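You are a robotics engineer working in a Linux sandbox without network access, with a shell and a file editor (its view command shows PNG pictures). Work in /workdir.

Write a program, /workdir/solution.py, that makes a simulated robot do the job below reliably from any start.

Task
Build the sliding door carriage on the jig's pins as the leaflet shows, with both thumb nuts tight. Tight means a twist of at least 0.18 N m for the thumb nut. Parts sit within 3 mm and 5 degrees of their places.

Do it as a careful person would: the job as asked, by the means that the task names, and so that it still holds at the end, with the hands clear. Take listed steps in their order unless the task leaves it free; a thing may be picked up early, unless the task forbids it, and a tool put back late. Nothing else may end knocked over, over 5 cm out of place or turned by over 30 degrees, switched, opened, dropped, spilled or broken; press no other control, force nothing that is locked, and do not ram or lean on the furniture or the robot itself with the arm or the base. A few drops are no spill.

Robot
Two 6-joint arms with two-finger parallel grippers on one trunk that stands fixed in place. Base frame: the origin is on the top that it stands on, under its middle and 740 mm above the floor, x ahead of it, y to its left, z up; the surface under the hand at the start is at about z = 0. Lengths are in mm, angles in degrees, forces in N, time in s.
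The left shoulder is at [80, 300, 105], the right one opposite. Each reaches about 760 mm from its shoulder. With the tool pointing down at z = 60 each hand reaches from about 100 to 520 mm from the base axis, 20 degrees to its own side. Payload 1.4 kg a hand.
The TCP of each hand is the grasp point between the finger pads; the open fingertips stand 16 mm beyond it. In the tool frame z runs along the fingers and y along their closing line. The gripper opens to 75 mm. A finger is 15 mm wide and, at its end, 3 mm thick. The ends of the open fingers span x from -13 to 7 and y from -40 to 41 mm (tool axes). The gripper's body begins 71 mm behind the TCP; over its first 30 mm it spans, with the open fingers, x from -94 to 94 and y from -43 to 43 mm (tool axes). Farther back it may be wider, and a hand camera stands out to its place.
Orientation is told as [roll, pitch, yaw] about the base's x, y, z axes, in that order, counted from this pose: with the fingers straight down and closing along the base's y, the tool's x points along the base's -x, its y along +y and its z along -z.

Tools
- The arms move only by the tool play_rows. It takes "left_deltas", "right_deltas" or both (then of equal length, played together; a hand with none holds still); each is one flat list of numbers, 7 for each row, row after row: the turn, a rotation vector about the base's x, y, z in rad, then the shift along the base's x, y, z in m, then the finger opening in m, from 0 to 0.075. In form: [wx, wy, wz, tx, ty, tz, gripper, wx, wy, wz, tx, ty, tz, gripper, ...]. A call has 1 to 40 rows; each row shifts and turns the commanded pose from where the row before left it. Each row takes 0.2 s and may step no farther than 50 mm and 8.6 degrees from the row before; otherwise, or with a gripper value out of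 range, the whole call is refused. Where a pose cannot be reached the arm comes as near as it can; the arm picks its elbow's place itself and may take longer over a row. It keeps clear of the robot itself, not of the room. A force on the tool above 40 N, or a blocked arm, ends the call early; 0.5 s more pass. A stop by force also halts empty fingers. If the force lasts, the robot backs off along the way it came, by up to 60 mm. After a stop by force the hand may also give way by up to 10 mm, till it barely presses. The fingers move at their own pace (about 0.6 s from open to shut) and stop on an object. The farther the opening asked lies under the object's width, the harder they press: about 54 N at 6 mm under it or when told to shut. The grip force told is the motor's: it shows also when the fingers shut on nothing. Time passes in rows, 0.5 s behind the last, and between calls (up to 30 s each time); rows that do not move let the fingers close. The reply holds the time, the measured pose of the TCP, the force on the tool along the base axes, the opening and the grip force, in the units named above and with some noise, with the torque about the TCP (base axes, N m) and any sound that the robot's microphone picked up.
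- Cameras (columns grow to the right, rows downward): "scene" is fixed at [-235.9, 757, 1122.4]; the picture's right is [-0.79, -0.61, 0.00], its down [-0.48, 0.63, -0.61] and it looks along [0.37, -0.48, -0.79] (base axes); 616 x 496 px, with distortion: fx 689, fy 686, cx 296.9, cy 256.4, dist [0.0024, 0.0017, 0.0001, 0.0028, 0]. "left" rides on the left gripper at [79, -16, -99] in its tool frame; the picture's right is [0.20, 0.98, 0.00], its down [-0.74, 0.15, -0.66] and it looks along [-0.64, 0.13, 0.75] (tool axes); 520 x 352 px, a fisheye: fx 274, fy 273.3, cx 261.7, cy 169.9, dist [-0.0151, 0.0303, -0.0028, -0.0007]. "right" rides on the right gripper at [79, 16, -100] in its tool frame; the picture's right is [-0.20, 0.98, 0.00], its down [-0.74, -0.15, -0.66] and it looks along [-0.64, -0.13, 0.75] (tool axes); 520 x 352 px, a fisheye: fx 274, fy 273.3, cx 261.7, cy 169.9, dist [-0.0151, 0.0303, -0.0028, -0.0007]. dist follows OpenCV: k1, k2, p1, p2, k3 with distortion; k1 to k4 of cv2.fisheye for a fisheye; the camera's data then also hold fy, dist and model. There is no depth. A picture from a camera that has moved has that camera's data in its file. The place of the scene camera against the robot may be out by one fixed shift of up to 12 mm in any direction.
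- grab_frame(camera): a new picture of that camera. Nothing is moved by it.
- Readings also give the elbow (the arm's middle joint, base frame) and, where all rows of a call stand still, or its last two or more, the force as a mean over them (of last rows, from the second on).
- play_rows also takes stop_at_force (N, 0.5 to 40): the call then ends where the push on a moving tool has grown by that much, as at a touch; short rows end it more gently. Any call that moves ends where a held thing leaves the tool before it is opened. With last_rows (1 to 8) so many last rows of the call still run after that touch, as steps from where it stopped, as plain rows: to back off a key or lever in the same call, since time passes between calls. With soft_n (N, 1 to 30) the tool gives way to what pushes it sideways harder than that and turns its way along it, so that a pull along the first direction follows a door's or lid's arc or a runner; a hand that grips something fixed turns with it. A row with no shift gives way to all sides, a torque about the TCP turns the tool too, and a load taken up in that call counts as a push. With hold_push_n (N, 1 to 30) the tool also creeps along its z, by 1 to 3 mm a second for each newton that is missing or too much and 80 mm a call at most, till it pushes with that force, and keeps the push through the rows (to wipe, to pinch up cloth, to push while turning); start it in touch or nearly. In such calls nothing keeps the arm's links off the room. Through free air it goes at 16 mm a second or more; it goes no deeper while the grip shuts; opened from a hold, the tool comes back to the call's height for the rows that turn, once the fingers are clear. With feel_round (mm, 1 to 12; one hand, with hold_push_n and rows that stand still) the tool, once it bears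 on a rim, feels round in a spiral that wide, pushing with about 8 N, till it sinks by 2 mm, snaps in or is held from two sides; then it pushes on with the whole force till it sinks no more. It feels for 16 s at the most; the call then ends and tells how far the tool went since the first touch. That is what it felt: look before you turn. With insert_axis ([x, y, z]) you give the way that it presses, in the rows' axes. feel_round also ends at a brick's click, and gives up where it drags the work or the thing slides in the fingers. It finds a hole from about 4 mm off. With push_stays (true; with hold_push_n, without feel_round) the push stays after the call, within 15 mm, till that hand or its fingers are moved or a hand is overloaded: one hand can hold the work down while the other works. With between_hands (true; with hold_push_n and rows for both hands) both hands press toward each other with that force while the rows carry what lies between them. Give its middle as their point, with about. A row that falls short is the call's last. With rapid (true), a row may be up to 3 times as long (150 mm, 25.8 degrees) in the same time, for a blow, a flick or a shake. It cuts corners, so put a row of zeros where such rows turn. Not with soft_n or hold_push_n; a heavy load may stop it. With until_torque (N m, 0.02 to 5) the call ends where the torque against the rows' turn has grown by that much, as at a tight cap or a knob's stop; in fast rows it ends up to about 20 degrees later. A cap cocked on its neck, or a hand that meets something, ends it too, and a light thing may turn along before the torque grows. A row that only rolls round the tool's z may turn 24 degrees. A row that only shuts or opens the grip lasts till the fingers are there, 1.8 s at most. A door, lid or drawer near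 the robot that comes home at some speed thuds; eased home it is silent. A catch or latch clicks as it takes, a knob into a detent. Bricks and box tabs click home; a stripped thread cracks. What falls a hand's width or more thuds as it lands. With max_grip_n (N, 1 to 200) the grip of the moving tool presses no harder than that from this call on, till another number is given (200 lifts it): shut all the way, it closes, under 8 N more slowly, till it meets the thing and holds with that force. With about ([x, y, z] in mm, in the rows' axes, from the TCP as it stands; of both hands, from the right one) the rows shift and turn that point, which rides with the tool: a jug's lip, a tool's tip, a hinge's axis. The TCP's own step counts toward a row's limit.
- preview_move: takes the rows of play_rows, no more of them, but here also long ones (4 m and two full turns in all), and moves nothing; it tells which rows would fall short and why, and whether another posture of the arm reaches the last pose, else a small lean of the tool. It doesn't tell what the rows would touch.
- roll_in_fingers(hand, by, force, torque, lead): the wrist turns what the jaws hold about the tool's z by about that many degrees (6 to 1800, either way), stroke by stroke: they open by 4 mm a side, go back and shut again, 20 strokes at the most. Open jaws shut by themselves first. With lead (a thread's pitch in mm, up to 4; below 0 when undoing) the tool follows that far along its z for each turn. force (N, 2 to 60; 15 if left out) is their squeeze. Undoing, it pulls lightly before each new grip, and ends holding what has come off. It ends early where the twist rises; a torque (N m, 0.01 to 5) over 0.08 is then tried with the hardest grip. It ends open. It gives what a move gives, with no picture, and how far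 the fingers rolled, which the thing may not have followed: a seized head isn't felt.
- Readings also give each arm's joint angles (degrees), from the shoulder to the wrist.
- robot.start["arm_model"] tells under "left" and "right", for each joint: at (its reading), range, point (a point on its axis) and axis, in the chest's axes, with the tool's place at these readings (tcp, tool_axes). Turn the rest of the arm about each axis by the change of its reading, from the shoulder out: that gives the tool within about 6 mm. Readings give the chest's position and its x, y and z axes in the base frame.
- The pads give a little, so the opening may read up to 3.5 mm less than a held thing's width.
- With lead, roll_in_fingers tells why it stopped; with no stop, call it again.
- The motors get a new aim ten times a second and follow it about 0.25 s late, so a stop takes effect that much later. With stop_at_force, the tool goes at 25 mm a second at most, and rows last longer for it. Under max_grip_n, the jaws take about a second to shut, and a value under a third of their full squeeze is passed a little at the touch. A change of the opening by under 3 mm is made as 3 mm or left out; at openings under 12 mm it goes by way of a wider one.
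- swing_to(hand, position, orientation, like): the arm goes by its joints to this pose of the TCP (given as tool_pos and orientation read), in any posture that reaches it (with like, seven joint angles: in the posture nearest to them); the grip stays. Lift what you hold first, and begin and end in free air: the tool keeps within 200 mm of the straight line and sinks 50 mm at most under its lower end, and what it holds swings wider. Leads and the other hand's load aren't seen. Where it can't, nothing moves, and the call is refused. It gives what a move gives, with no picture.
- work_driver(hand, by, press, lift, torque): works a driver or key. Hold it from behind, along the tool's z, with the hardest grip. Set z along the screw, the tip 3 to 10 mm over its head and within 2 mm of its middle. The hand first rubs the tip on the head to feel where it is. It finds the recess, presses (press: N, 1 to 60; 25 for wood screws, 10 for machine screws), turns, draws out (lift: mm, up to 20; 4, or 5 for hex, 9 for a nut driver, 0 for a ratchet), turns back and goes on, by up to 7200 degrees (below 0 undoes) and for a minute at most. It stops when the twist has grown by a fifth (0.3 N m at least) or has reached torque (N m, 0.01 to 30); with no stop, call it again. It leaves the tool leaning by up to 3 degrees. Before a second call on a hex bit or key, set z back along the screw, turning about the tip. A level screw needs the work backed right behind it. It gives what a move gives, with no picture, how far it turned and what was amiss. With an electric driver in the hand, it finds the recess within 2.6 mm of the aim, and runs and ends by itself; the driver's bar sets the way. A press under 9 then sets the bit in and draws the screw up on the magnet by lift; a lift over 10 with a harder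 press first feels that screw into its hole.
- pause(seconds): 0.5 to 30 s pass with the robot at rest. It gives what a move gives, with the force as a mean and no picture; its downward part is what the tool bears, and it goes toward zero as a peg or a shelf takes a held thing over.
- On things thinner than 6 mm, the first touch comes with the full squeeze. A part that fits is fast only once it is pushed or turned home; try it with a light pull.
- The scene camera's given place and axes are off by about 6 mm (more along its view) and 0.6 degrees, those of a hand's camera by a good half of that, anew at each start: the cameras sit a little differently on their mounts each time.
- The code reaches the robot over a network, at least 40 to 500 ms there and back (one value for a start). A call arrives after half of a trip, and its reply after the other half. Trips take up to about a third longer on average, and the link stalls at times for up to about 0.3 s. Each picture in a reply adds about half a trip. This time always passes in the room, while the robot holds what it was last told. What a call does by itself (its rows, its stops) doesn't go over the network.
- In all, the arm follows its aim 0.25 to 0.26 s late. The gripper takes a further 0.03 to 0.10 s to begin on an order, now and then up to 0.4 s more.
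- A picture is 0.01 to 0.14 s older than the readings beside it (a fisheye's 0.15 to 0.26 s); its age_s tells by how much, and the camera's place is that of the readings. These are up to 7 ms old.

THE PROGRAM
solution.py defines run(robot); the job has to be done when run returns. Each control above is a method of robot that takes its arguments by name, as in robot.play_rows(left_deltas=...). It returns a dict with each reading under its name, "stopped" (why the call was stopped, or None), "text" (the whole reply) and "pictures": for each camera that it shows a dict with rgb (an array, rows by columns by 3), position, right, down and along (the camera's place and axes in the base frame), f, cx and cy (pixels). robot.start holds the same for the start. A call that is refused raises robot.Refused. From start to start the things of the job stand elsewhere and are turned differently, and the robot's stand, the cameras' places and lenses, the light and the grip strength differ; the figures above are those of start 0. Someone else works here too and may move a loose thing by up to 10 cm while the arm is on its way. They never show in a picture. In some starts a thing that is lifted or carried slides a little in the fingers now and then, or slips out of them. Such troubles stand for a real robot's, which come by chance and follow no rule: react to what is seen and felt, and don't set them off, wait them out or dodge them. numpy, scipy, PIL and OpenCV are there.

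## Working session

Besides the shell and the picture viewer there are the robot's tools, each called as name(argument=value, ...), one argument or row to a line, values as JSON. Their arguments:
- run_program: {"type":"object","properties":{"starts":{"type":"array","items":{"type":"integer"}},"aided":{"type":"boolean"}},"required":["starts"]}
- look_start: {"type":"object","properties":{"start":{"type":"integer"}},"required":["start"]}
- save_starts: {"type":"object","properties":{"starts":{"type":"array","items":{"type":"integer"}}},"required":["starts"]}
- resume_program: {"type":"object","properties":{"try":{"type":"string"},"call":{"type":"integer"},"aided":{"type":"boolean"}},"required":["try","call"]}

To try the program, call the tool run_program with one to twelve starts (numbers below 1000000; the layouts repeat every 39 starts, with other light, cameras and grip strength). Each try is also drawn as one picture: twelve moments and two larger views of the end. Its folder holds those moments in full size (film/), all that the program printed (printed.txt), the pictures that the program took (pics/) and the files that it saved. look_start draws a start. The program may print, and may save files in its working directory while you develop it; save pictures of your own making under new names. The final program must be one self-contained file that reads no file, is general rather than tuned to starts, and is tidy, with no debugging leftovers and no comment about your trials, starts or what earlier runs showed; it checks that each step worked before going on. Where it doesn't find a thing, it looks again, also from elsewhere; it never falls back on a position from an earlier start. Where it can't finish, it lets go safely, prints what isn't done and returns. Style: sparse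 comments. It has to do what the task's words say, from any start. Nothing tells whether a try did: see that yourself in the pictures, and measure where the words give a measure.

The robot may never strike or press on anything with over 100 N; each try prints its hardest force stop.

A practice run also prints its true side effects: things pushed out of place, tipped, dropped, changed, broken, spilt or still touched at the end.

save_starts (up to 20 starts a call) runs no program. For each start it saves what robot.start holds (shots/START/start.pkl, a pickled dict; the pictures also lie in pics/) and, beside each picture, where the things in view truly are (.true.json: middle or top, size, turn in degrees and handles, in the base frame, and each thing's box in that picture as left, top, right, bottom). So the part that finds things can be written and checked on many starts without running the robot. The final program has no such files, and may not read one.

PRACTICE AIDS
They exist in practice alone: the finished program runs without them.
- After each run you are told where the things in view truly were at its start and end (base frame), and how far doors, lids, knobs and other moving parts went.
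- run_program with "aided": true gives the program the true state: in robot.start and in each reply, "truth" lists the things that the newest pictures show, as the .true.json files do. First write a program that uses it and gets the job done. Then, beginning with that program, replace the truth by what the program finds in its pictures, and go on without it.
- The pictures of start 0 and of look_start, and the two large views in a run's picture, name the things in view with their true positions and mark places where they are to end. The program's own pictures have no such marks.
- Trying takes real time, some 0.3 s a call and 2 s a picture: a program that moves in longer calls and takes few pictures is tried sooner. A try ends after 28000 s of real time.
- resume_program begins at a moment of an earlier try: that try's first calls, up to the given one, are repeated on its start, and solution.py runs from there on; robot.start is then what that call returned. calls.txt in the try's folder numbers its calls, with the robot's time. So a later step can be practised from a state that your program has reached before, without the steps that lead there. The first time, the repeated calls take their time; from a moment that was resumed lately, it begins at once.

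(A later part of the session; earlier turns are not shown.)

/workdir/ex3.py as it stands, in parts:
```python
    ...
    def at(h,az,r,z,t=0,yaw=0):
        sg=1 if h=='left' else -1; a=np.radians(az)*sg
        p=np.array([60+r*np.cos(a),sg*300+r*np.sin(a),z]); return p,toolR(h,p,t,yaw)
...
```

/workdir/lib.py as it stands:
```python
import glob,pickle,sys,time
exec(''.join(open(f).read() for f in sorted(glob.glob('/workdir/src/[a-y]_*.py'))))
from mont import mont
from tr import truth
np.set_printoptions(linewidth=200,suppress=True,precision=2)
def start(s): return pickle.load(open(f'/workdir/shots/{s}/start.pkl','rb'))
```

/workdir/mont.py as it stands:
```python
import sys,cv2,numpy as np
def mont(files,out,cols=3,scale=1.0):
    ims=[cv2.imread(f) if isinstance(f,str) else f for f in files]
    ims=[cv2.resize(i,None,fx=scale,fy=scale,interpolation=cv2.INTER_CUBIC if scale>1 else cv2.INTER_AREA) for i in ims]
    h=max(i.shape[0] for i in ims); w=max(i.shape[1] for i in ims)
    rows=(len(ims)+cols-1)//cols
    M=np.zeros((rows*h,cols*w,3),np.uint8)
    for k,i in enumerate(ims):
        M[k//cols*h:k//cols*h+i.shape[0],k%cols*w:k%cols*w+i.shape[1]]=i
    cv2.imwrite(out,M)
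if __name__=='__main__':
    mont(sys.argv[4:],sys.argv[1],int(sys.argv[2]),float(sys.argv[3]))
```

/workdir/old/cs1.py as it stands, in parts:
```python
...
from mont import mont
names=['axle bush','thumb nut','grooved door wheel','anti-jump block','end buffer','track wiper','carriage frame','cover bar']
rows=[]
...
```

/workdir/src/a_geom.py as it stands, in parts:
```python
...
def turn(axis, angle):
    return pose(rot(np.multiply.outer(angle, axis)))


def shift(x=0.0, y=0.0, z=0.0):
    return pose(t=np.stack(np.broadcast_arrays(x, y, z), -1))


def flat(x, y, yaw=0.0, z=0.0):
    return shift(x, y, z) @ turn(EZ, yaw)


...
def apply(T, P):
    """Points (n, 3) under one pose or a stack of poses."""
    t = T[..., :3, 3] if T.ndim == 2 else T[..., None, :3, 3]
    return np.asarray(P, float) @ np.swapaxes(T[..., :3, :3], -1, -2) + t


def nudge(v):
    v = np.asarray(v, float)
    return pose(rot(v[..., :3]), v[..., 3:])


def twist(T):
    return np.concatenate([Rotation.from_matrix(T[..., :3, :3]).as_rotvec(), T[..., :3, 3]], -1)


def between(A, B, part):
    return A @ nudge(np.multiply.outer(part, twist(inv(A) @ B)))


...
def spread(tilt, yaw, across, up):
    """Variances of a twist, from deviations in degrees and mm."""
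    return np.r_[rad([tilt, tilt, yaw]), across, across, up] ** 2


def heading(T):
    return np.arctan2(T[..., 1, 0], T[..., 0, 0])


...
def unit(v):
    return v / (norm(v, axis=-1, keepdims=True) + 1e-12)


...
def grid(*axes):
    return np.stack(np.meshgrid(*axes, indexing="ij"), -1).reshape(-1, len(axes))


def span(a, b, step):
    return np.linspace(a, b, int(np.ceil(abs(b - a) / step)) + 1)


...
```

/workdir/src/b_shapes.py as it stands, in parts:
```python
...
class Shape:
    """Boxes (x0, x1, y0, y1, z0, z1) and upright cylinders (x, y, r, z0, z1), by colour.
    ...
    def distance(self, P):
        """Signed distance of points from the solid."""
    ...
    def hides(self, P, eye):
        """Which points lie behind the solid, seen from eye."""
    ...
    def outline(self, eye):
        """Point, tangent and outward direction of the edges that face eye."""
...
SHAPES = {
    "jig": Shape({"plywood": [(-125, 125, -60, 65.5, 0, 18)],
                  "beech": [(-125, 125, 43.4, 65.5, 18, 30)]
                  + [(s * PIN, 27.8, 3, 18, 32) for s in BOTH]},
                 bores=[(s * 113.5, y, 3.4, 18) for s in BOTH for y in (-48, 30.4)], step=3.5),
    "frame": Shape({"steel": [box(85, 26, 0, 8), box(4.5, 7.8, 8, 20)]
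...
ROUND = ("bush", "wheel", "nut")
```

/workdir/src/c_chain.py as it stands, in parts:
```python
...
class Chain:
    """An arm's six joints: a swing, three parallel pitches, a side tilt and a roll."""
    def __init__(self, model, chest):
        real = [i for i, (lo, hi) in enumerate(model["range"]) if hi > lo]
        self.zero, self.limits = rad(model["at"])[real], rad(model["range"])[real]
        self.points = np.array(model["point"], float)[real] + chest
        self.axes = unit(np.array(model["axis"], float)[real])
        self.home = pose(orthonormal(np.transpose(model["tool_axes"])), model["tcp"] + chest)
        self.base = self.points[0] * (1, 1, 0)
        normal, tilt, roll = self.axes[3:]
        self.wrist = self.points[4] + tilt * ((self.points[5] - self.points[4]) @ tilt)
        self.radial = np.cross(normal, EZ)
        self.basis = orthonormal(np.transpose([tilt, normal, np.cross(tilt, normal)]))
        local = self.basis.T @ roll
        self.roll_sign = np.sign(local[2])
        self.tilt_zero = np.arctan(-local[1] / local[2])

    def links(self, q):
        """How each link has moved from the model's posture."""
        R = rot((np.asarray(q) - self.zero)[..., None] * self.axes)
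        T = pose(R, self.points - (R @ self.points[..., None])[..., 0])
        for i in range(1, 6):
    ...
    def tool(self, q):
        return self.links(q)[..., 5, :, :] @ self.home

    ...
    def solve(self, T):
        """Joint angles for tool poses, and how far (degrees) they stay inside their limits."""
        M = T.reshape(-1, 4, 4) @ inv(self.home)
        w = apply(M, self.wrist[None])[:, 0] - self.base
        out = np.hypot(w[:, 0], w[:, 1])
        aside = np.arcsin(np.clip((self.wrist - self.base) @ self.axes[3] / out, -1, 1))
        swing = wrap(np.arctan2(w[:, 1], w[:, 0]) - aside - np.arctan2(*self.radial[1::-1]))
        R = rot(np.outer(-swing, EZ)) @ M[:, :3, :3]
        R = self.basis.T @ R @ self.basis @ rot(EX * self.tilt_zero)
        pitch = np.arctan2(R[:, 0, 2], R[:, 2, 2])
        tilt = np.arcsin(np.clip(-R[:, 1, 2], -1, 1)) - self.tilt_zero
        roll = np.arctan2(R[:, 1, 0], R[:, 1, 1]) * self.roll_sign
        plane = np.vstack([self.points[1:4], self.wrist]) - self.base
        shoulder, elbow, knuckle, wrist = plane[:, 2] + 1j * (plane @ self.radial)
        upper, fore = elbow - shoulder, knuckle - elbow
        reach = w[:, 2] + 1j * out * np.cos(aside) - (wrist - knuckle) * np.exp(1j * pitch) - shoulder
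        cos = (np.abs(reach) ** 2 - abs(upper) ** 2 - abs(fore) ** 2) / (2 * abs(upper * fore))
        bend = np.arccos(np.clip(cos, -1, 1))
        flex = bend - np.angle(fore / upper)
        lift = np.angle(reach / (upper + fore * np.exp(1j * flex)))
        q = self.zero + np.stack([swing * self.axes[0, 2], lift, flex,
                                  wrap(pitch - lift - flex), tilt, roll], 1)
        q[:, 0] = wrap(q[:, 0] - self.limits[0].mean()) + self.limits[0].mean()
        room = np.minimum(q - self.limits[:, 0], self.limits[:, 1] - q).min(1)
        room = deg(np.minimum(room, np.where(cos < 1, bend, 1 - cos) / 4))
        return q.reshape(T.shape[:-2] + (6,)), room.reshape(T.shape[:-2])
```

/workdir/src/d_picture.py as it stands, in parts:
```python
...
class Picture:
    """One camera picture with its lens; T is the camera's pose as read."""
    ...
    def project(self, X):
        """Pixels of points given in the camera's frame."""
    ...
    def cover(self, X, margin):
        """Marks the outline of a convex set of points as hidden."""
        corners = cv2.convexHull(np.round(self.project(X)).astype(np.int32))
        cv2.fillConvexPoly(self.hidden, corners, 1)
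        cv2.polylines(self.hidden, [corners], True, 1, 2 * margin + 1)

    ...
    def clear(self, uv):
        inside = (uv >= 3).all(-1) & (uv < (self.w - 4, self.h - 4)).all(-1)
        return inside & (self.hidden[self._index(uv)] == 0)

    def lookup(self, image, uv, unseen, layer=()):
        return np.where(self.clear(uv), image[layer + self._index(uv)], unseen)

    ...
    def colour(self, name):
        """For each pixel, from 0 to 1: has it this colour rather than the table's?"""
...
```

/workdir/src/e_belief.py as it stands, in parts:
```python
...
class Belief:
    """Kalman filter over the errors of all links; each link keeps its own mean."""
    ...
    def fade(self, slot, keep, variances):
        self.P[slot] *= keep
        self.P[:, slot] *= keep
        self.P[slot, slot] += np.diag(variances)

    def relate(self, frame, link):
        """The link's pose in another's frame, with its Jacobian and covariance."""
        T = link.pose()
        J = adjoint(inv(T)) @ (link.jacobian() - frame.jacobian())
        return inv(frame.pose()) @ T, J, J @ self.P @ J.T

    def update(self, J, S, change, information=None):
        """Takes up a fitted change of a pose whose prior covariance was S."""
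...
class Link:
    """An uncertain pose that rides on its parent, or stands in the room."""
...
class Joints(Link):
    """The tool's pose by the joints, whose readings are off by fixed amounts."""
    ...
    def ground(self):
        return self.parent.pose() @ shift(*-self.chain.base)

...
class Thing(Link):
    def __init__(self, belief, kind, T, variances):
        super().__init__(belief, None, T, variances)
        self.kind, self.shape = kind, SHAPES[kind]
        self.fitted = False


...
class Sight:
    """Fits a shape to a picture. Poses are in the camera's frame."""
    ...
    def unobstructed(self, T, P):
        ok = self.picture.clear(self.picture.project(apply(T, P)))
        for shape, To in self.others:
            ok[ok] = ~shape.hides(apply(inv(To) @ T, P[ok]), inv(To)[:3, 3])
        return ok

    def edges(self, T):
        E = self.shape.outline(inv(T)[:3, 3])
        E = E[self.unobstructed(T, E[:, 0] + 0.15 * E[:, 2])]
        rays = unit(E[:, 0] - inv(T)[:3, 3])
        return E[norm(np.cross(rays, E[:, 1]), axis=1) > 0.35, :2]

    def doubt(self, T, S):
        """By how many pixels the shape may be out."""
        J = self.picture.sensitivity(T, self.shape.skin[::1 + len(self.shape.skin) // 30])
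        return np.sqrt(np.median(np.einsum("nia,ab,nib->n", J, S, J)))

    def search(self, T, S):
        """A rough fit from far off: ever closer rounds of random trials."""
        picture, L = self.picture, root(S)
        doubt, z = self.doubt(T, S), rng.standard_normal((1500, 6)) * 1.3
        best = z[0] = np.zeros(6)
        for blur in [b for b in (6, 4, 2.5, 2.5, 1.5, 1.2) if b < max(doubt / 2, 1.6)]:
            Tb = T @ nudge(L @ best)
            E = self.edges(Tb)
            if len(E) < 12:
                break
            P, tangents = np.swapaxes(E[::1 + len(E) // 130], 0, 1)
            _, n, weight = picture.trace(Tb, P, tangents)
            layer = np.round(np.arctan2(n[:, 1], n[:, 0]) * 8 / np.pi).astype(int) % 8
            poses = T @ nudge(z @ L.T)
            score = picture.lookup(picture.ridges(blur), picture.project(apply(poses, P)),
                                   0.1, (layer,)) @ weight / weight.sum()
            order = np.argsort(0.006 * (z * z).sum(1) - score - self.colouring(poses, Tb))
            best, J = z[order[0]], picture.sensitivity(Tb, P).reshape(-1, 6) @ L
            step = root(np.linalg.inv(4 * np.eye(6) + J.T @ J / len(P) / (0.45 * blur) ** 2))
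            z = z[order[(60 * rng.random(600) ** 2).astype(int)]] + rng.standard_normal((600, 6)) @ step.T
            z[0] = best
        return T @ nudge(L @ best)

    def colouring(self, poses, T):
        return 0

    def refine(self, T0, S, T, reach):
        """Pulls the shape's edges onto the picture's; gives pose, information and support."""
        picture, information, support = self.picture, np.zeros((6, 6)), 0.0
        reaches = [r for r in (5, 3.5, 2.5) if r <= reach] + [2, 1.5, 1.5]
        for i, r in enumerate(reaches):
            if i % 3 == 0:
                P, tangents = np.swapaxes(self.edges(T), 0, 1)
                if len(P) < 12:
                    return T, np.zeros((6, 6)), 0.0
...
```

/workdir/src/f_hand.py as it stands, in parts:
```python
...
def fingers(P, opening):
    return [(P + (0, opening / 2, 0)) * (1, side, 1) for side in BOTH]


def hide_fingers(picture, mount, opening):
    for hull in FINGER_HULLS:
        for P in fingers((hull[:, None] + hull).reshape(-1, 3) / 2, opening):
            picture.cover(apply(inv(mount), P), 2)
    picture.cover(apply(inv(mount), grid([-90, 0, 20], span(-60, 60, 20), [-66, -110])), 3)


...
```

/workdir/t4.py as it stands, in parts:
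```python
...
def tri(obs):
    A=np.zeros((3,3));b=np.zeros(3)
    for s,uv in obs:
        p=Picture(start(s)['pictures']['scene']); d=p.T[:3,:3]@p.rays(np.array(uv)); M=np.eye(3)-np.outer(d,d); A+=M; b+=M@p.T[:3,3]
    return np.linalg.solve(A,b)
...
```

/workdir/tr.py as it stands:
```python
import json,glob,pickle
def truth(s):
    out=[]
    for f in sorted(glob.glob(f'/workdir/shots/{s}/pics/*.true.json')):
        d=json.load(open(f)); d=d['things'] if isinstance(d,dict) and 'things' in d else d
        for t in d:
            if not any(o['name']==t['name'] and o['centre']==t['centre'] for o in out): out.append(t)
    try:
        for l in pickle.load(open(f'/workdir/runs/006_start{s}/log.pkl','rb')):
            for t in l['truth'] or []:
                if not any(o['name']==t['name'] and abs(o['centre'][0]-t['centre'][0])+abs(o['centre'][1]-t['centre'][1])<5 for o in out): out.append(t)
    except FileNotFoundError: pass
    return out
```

```bash
cd /workdir && python3 - <<'E'
s=open('src/b_shapes.py').read()
s=s.replace('''}
ROUND''','''    "leaflet": Shape({"paper": [(-210, 210, 0, 327, -1.5, 0)]},
                     rounded={"stand": [(-205, 205, 0, 300, -150, -3)]}, step=10),
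}
ROUND''')
open('src/b_shapes.py','w').write(s)
s=open('src/e_belief.py').read()
s=s.replace('''    def __init__(self, belief, kind, T, variances):
        super().__init__(belief, None, T, variances)''','''    def __init__(self, belief, kind, T, variances, parent=None):
        super().__init__(belief, parent, T, variances)''')
s=s.replace('''    def colouring(self, poses, T):
        return 0
''','''    def colouring(self, poses, T):
        """How well the poses put the shape's colours on the picture's, from 0 to 1."""
        total, count = 0, 1
        for name, P in self.shape.patches.items():
            P = P[self.unobstructed(T, P)] if name in COLOURS else []
            if len(P):
                uv = self.picture.project(apply(poses, P[::1 + len(P) // 60]))
                total += len(P) * self.picture.lookup(self.picture.colour(name), uv, 0.3).mean(-1)
                count += len(P)
        return total / count
''').replace("- score - self.colouring(poses, Tb))","- score - 0.7 * self.colouring(poses, Tb))")
open('src/e_belief.py','w').write(s)
E
cat > src/g_arm.py <<'E'
# ---------------------------------------------------------------- arms

MOUNT = nudge([-0.59981, -0.4882, 1.3037, 79.0, -16.3, -99.2])
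PLAY = spread(0.12, 0.15, 0.5, 0.5)


def beads(a, b, radius, count):
    return np.c_[np.linspace(a, b, count), np.full(count, radius)]


POLE = np.vstack([beads((0, 0, 10), (0, 0, 70), 50, 3), beads((-4, 0, 90), (-169, 0, 545), 30, 18),
                  beads((-140, 0, 620), (-130, 0, 680), 90, 2)])
HAND = np.vstack([beads((-55, -12, -92), (-55, 12, -92), 40, 2), beads((-10, -22, -88), (-10, 22, -88), 25, 3),
                  beads((10, 0, -110), (62, 0, -112), 14, 4), [(82, 0, -104, 27), (-44, 0, -135, 42)]])


class Arm:
    """One arm: where it truly is, and how to move it there."""

    def __init__(self, robot, belief, name):
        start = robot.start
        self.robot, self.name, self.side = robot, name, 1 if name == "left" else -1
        self.chain = chain = Chain(start["arm_model"][name], np.array(start["chest position"]))
        self.given_mount = np.diag([1, self.side, 1, 1]) @ MOUNT @ np.diag([self.side, 1, 1, 1])
        self.joints = Joints(belief, Link(belief, None, shift(*chain.base), spread(0.3, 0.3, 6, 6)), chain)
        self.flange = Link(belief, self.joints, np.eye(4), spread(0.3, 0.3, 1, 1))
        self.tool = Link(belief, self.flange, np.eye(4), PLAY)
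        self.camera = Link(belief, self.tool, self.given_mount, np.zeros(6))
        p = chain.points
        self.bulk = [(0, beads(chain.base + 30 * EZ, p[1], 55, 3)), (1, beads(p[1], p[2], 45, 7)),
                     (2, beads(p[2], p[2] + 40 * EZ, 62, 2)), (2, beads(p[2] + 40 * EZ, p[3], 45, 7)),
                     (3, beads(p[3], chain.wrist, 55, 3)), (4, beads(chain.wrist, p[5], 45, 2))]
        self.bias, self.held, self.opening = np.zeros(3), None, 75.0
        self.reading = self.aim = self._reported(start)
        self.read(start)

    def _reported(self, reply):
        R = Rotation.from_euler("xyz", reply[self.name + "_orientation"], degrees=True).as_matrix()
        return pose(R, reply[self.name + "_tool_pos"] + self.bias) @ DOWN

    def _set_reading(self, T):
        moved = twist(inv(self.reading) @ T)
        way = norm(moved[3:]) + 200 * norm(moved[:3])
        keep = np.exp(-max(way - 0.7, 0) / 60) * (0.8 if way > 1.2 else 1)
        self.tool.T = between(np.eye(4), self.tool.T, keep)
        self.tool.belief.fade(self.tool.slot, keep, (1 - keep ** 2) * PLAY)
        self.reading, self.joints.read = T, self.chain.solve(T)[0]

    def read(self, reply):
        self._set_reading(self._reported(reply))
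        self.width = reply[self.name + "_gripper_width"]
        self.force = np.array(reply[self.name + "_ft_force"])
        self.torque = np.array(reply[self.name + "_torque"])

    def read_picture(self, picture):
        """A picture's pose is a finer reading than the tool's own."""
        T = picture.T @ inv(self.given_mount)
        self.bias = self.bias + T[:3, 3] - self.reading[:3, 3]
        self._set_reading(T)

    def pose(self):
        return self.tool.pose()

    def solve(self, T):
        """Joint readings that truly put the tool at T, and their room to the limits."""
        chain = self.chain
        q, room = chain.solve(inv(self.joints.ground()) @ T @ inv(self.flange.T @ self.tool.T))
        q = q - self.joints.offsets
        read_room = deg(np.minimum(q - chain.limits[:, 0], chain.limits[:, 1] - q).min(-1))
        bend = deg(q[..., 2] - chain.straight) / 4
        return q, np.minimum(np.minimum(read_room, bend), np.where(room > 0, 90, room + 0.5))

    def place(self, q):
        """The tool's true pose at these joint readings."""
        return (self.joints.ground() @ self.chain.tool(q + self.joints.offsets)
                @ self.flange.T @ self.tool.T)

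    def spheres(self, q):
        """The arm's bulk as rows of x, y, z and radius."""
        links = self.joints.ground() @ self.chain.links(q + self.joints.offsets)
        parts = [(links[..., i, :, :], b) for i, b in self.bulk] + [(self.place(q), HAND)]
        P = np.concatenate([apply(T, b[:, :3]) for T, b in parts], -2)
        radii = np.concatenate([b[:, 3] for _, b in parts])
        return np.concatenate([P, np.broadcast_to(radii[:, None], P.shape[:-1] + (1,))], -1)


E
python3 - <<'E'
s=open('/workdir/src/c_chain.py').read()
s=s.replace("""        self.tilt_zero = np.arctan(-local[1] / local[2])
""","""        self.tilt_zero = np.arctan(-local[1] / local[2])
        plane = np.vstack([self.points[1:4], self.wrist]) - self.base
        self.plane = plane[:, 2] + 1j * (plane @ self.radial)
        upper, fore = np.diff(self.plane[:3])
        self.straight = self.zero[2] - np.angle(fore / upper)
""").replace("""        plane = np.vstack([self.points[1:4], self.wrist]) - self.base
        shoulder, elbow, knuckle, wrist = plane[:, 2] + 1j * (plane @ self.radial)
""","""        shoulder, elbow, knuckle, wrist = self.plane
""").replace("""        room = np.minimum(q - self.limits[:, 0], self.limits[:, 1] - q).min(1)
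        room = deg(np.minimum(room, np.where(cos < 1, bend, 1 - cos) / 4))
        return q.reshape(T.shape[:-2] + (6,)), room.reshape(T.shape[:-2])
""","""        return q.reshape(T.shape[:-2] + (6,))

    def room(self, q):
        \"\"\"By how many degrees the joints stay inside their limits and short of full stretch.\"\"\"
        room = np.minimum(q - self.limits[:, 0], self.limits[:, 1] - q).min(-1)
        return deg(np.minimum(room, (q[..., 2] - self.straight) / 3 - rad(2)))
""").replace("""Joint angles for tool poses, and how far (degrees) they stay inside their limits.""","""Joint angles for tool poses; the arm is stretched out toward those beyond its reach.""")
open('/workdir/src/c_chain.py','w').write(s)
s=open('/workdir/src/g_arm.py').read()
a=s.index('        """Joint readings that truly'); b=s.index('    def place')
s=s[:a]+'''        """The joint readings that truly put the tool at T."""
        T = inv(self.joints.ground()) @ T @ inv(self.flange.T @ self.tool.T)
        return self.chain.solve(T) - self.joints.offsets

    def room(self, q):
        return np.minimum(self.chain.room(q), self.chain.room(q + self.joints.offsets) + 2)

'''+s[b:]
s=s.replace("self.chain.solve(T)[0]","self.chain.solve(T)")
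open('/workdir/src/g_arm.py','w').write(s)
E
cat > src/h_world.py <<'E'
# ---------------------------------------------------------------- what stands where

LYING = spread(0.05, 12, 8, 0.1)
ORDER = ["jig", "frame", "bar", "block", "wiper", "buffer", "wheel", "nut", "bush", "leaflet"]


class World:
    def __init__(self, robot):
        self.robot, self.belief = robot, Belief()
        self.arms = [Arm(robot, self.belief, name) for name in ("left", "right")]
        scene = Picture(robot.start["pictures"]["scene"])
        self.scene = Link(self.belief, None, scene.T, spread(0.5, 0.5, 7, 9))
        self.things = []

    def every(self, kind):
        return [t for t in self.things if t.kind == kind]

    def add(self, kind, T, variances, parent=None):
        self.things.append(Thing(self.belief, kind, T, variances, parent))
        return self.things[-1]

    def prepare(self, data, arm=None):
        """Makes a picture ready for use: the robot is masked out of it."""
        picture = Picture(data)
        if arm:
            arm.read_picture(picture)
            hide_fingers(picture, arm.camera.T, arm.width)
        picture.camera = arm.camera if arm else self.scene
        bulk = [POLE] + [a.spheres(a.joints.read)[:-len(HAND) - 5 if a is arm else None] for a in self.arms]
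        ring = turn(EZ, span(0, 2 * np.pi, 0.6))[:, :3, 0]
        view = inv(picture.camera.pose())
        for *centre, radius in np.vstack(bulk):
            c = apply(view, centre)
            if c[2] > -0.3 * norm(c) and norm(c) > 1.3 * radius:
                across = unit(np.cross(c, EX + 0.1 * EY))
                picture.cover(c + radius * ring[:, :2] @ [across, np.cross(unit(c), across)], 3)
        for a in self.arms:
            if a is not arm:
                for P in fingers(np.vstack(FINGER_HULLS), a.width):
                    X = apply(view @ a.pose(), P)
                    if X[:, 2].min() > 0:
                        picture.cover(X, 4)
        return picture

    def sight(self, picture, shape, T, skip=None):
        """A fitter for a shape at about T, which knows what stands in front of it."""
        view, c, others = inv(picture.camera.pose()), apply(T, shape.centre), []
        for other in self.things:
            To = view @ other.pose()
            co = apply(To, other.shape.centre)
            if other is not skip and norm(co - c * np.clip(co @ c / (c @ c), 0, 1)) < (
                    shape.radius + other.shape.radius):
                others.append((other.shape, To))
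        return Sight(picture, shape, others)

    def observe(self, picture, thing):
        """Fits one thing to the picture and learns from it. Gives None if it is not in view."""
        for last in (False, True):
            T, J, S = self.belief.relate(picture.camera, thing)
            S, sight = S + Sight.FLOOR, self.sight(picture, thing.shape, T, thing)
            P = np.vstack(list(thing.shape.patches.values()))
            pixels = thing.shape.radius * picture.f[0] / norm(apply(T, thing.shape.centre))
            if pixels < 7 or sight.unobstructed(T, P).mean() < 0.2:
                return None
            fit, information, support = sight.fit(T, S)
            change = twist(inv(T) @ fit)
            surprise = change @ np.linalg.solve(S, change)
            thing.debug = (support, surprise, sight.doubt(T, S), sight.colouring(fit, fit), pixels)
            if support < 0.4 or surprise > 30:
                return 0.0
            if last or norm(change[:3]) < 0.015 and norm(change[3:]) < 3:
                self.belief.update(J, S, change, information)
                return support
            self.belief.update(J, S, change)

    def observe_all(self, picture):
        return {t: self.observe(picture, t) for t in sorted(self.things, key=lambda t: ORDER.index(t.kind))}

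    def scan(self, picture, kind, centre, reach, count):
        """The likeliest places of a kind of thing on the table, by colour and outline."""
        shape = SHAPES[kind]
        cell = 4.0 if kind == "jig" else 2.5
        axis = np.arange(-reach, reach, cell)
        key = next(iter(shape.patches))
        height = np.median(shape.patches[key][:, 2])
        table = grid(axis + centre[0], axis + centre[1], [height])
        uv = picture.project(apply(inv(picture.camera.pose()), table))
        seen = picture.clear(uv)
        for leaflet in self.every("leaflet"):
            view = inv(leaflet.pose())
            seen &= ~leaflet.shape.hides(apply(view, table), apply(view, picture.camera.pose()[:3, 3]))
        maps = {name: np.where(seen, picture.lookup(picture.colour(name), uv, 0), 0.15)
                .reshape(len(axis), -1).astype(np.float32) for name in shape.patches}
        half = int((norm(shape.skin[:, :2], axis=1).max() + 20) / cell)
        cells = grid(*[np.arange(-half, half + 1) * cell] * 2, [2.0])
        yaws = [0.0] if kind in ROUND else span(0, 2 * np.pi, min(0.3, 10 / shape.radius))[1:]
        scores = []
        for yaw in yaws:
            gap = shape.distance(apply(turn(EZ, -yaw), cells)).reshape(2 * half + 1, -1)
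            ring = (gap > 5) & (gap < 18)
            score = 0
            for name, P in shape.patches.items():
                kernel = np.zeros(gap.shape, np.float32)
                ij = np.round(apply(turn(EZ, yaw), P)[:, :2] / cell).astype(int) + half
                np.add.at(kernel, tuple(ij.T), (1 if name == key else 0.25) / len(P))
                kernel = cv2.GaussianBlur(kernel, (0, 0), 1.0) - (name == key) * ring / ring.sum()
                score = score + cv2.filter2D(maps[name], -1, kernel, borderType=cv2.BORDER_CONSTANT)
            scores.append(score)
        scores, places = np.array(scores), []
        best = scores.max(0)
        for _ in range(count):
            i, j = np.unravel_index(best.argmax(), best.shape)
            places.append((best[i, j], flat(axis[i] + centre[0], axis[j] + centre[1],
                                            yaws[scores[:, i, j].argmax()])))
            cv2.circle(best, (int(j), int(i)), int(max(30, shape.radius / 2) / cell), -1.0, -1)
        return places


E
cat >> lib.py <<'E'
class Fake:
    def __init__(s,k): s.start=start(k)
KIND={'carriage frame':'frame','axle bush':'bush','grooved door wheel':'wheel','anti-jump block':'block','end buffer':'buffer','track wiper':'wiper','cover bar':'bar','thumb nut':'nut','leaflet':'leaflet'}
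OFF=dict(frame=(0,12),block=(0,-9),buffer=(8.5,0),wiper=(-6.5,0),leaflet=(0,96))
def tpose(t):
    o=OFF.get(KIND[t['name']],(0,0)); return flat(t['centre'][0],t['centre'][1],rad(t['yaw']))@shift(-o[0],-o[1])
def draw(w,p,s=1.5,things=None):
    a=p.rgb[...,::-1].copy(); a[p.hidden>0]=a[p.hidden>0]*.7+[60,0,40]
    a=cv2.resize(a.clip(0,255).astype(np.uint8),None,fx=s,fy=s,interpolation=cv2.INTER_CUBIC)
    for t in things or w.things:
        T=inv(p.camera.pose())@t.pose(); E=w.sight(p,t.shape,T,t).edges(T)
        for u,v in p.project(apply(T,E[:,0])): cv2.circle(a,(int(((u+.5)*s-.5)*8),int(((v+.5)*s-.5)*8)),5,(0,255,0),-1,cv2.LINE_AA,3)
    return cv2.rotate(a,cv2.ROTATE_180) if p.fisheye else a
def label(a,t): cv2.putText(a,str(t),(5,25),0,.8,(0,0,255),2); return a
E
cat > t5.py <<'E'
from lib import *
ims=[];J={}
for s in range(40):
    w=World(Fake(s)); p=w.prepare(w.robot.start['pictures']['scene']); t=time.time()
    C=w.scan(p,'jig',(350,0),560,3); out=[]
    for sc,T in C:
        for flip in (0,np.pi):
            Tc=inv(p.camera.pose())@T@flat(0,-17)@turn(EZ,flip)@flat(0,17); sg=Sight(p,SHAPES['jig']); F,H,sup=sg.fit(Tc,np.diag(spread(.4,5,12,6)))
            out.append((sup*sg.colouring(F,F),sup,sc,p.camera.pose()@F,len(sg.edges(F))))
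    out.sort(key=lambda o:-o[0]); T=out[0][3]; w.add('jig',T,LYING); J[s]=T
    print(s,np.array([o[:3] for o in out[:3]]).ravel(),out[0][4],T[:3,3].round(),deg(heading(T)).round(),round(time.time()-t,1))
    ims.append(label(draw(w,p,1),s))
pickle.dump(J,open('jigs.pkl','wb'))
mont(ims[:20],'v/a.png',5,.62); mont(ims[20:],'v/b.png',5,.62)
E
python3 t5.py
```

```text
0 [0.56 0.82 0.3  0.29 0.44 0.3  0.17 0.42 0.29] 226 [377.  17.  -7.] -90.0 1.2
1 [0.67 0.9  0.9  0.5  0.68 0.57 0.34 0.57 0.56] 626 [371. -81.  -3.] -90.0 1.2
2 [0.44 0.82 0.6  0.26 0.63 0.6  0.25 0.44 0.47] 559 [375. 275.  -2.] -90.0 1.2
3 [0.68 0.92 0.6  0.54 0.74 0.33 0.36 0.62 0.57] 402 [385.  61.  -0.] -91.0 1.2
4 [0.64 0.91 0.83 0.52 0.74 0.52 0.32 0.57 0.52] 627 [ 378. -125.   11.] -90.0 1.2
5 [0.64 0.89 0.5  0.35 0.65 0.5  0.3  0.54 0.49] 292 [374. -44.  -3.] -91.0 1.2
6 [0.5  0.83 0.39 0.25 0.57 0.37 0.2  0.44 0.39] 292 [382.  23.   1.] -90.0 1.2
7 [0.63 0.96 0.71 0.36 0.6  0.53 0.33 0.61 0.41] 623 [374.  75.  -7.] -90.0 1.2
8 [0.62 0.89 0.79 0.55 0.77 0.51 0.42 0.66 0.53] 624 [295. 107.   1.] -90.0 1.2
9 [0.64 0.88 0.41 0.26 0.49 0.4  0.23 0.4  0.41] 360 [381.  72.  -6.] -90.0 1.2
10 [0.68 0.9  0.76 0.54 0.69 0.5  0.35 0.57 0.52] 501 [388.  70.  -1.] -90.0 1.1
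11 [0.54 0.84 0.14 0.5  0.8  0.14 0.37 0.65 0.14] 79 [424.  50.  -4.] -91.0 0.9
12 [0.57 0.88 0.71 0.4  0.66 0.5  0.31 0.58 0.39] 624 [390.  84.  -7.] -90.0 1.3
13 [0.17 0.31 0.24 0.12 0.34 0.24 0.08 0.37 0.23] 379 [  37. -366.    2.] 90.0 1.2
14 [0.65 0.88 0.7  0.5  0.67 0.43 0.32 0.53 0.54] 469 [323. -62.  -5.] -90.0 1.2
15 [0.66 0.9  0.64 0.56 0.76 0.4  0.35 0.6  0.49] 438 [387. -45.   2.] -89.0 1.2
16 [0.5  0.77 0.58 0.41 0.59 0.42 0.19 0.45 0.58] 483 [ 372. -235.   -4.] -90.0 1.2
17 [0.42 0.86 0.46 0.28 0.6  0.46 0.2  0.35 0.44] 623 [365. 173.  -6.] -90.0 1.2
18 [0.5  0.86 0.53 0.48 0.83 0.44 0.31 0.57 0.53] 622 [383. 188.   6.] -90.0 1.3
19 [0.58 0.9  0.6  0.31 0.55 0.48 0.21 0.37 0.6 ] 607 [385. 268.  -1.] -91.0 1.2
20 [0.62 0.94 0.71 0.44 0.7  0.46 0.32 0.6  0.45] 625 [376. -37.   5.] -90.0 1.2
21 [0.73 0.92 0.87 0.47 0.66 0.57 0.28 0.52 0.87] 627 [384. -55.  13.] -90.0 1.2
22 [0.63 0.84 0.61 0.5  0.66 0.36 0.34 0.56 0.5 ] 392 [394. -35.  -1.] -90.0 1.1
23 [0.6  0.83 0.73 0.46 0.62 0.46 0.35 0.57 0.52] 447 [381. -28.  -0.] -90.0 1.1
24 [0.66 0.91 0.76 0.48 0.68 0.49 0.33 0.55 0.51] 626 [ 396. -126.    2.] -90.0 1.3
25 [0.58 0.77 0.87 0.56 0.76 0.58 0.29 0.47 0.53] 626 [335.  79. -12.] 0.0 1.2
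26 [0.77 0.9  0.3  0.24 0.49 0.3  0.16 0.21 0.3 ] 148 [334. -13.  -5.] -89.0 1.0
27 [0.56 0.89 0.26 0.3  0.7  0.26 0.08 0.14 0.25] 218 [378.  62.  -0.] -90.0 1.1
28 [0.46 0.85 0.54 0.31 0.59 0.42 0.23 0.53 0.54] 623 [378. 168.  -8.] -90.0 1.2
29 [0.1  0.23 0.29 0.07 0.18 0.29 0.07 0.1  0.27] 620 [352.  28.   0.] -104.0 1.1
30 [0.14 0.23 0.51 0.1  0.24 0.51 0.06 0.1  0.57] 468 [260. 446.  -2.] 56.0 1.2
31 [0.5  0.81 0.78 0.29 0.54 0.54 0.25 0.51 0.46] 580 [389.  82.  -7.] -90.0 1.2
32 [0.62 0.94 0.52 0.62 0.93 0.87 0.32 0.58 0.55] 627 [378.  36.   5.] -91.0 1.3
33 [0.57 0.87 0.68 0.43 0.63 0.38 0.36 0.63 0.53] 409 [328. -14.  -0.] -90.0 1.2
34 [0.1  0.33 0.15 0.1  0.36 0.15 0.05 0.22 0.14] 264 [208. 577.   3.] 14.0 1.1
35 [0.66 0.77 0.35 0.17 0.41 0.35 0.15 0.3  0.36] 208 [385. -21.  -6.] -90.0 1.2
36 [0.21 0.39 0.49 0.17 0.27 0.44 0.15 0.24 0.44] 528 [344. 357.   0.] 1.0 1.2
37 [0.36 0.87 0.44 0.12 0.3  0.35 0.11 0.27 0.42] 621 [369. 266.  -4.] -90.0 1.3
38 [0.63 0.88 0.52 0.62 0.87 0.8  0.61 0.86 0.51] 627 [376. -81.  -2.] -180.0 1.3
39 [0.5  0.8  0.34 0.23 0.5  0.35 0.22 0.44 0.34] 280 [374.  16.  -3.] -90.0 1.2
```

```bash
cd /workdir && python3 - <<'E'
import cv2
from mont import mont
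a=cv2.imread('v/a.png');b=cv2.imread('v/b.png'); h,w=a.shape[0]//4,a.shape[1]//5
T=lambda s:(a if s<20 else b)[(s%20)//5*h:((s%20)//5+1)*h,s%5*w:(s%5+1)*w]
mont([T(s) for s in (13,29,30,34,36,11,26,25,32,8)],'v/c.png',5)
E
```

```text
(no output)
```

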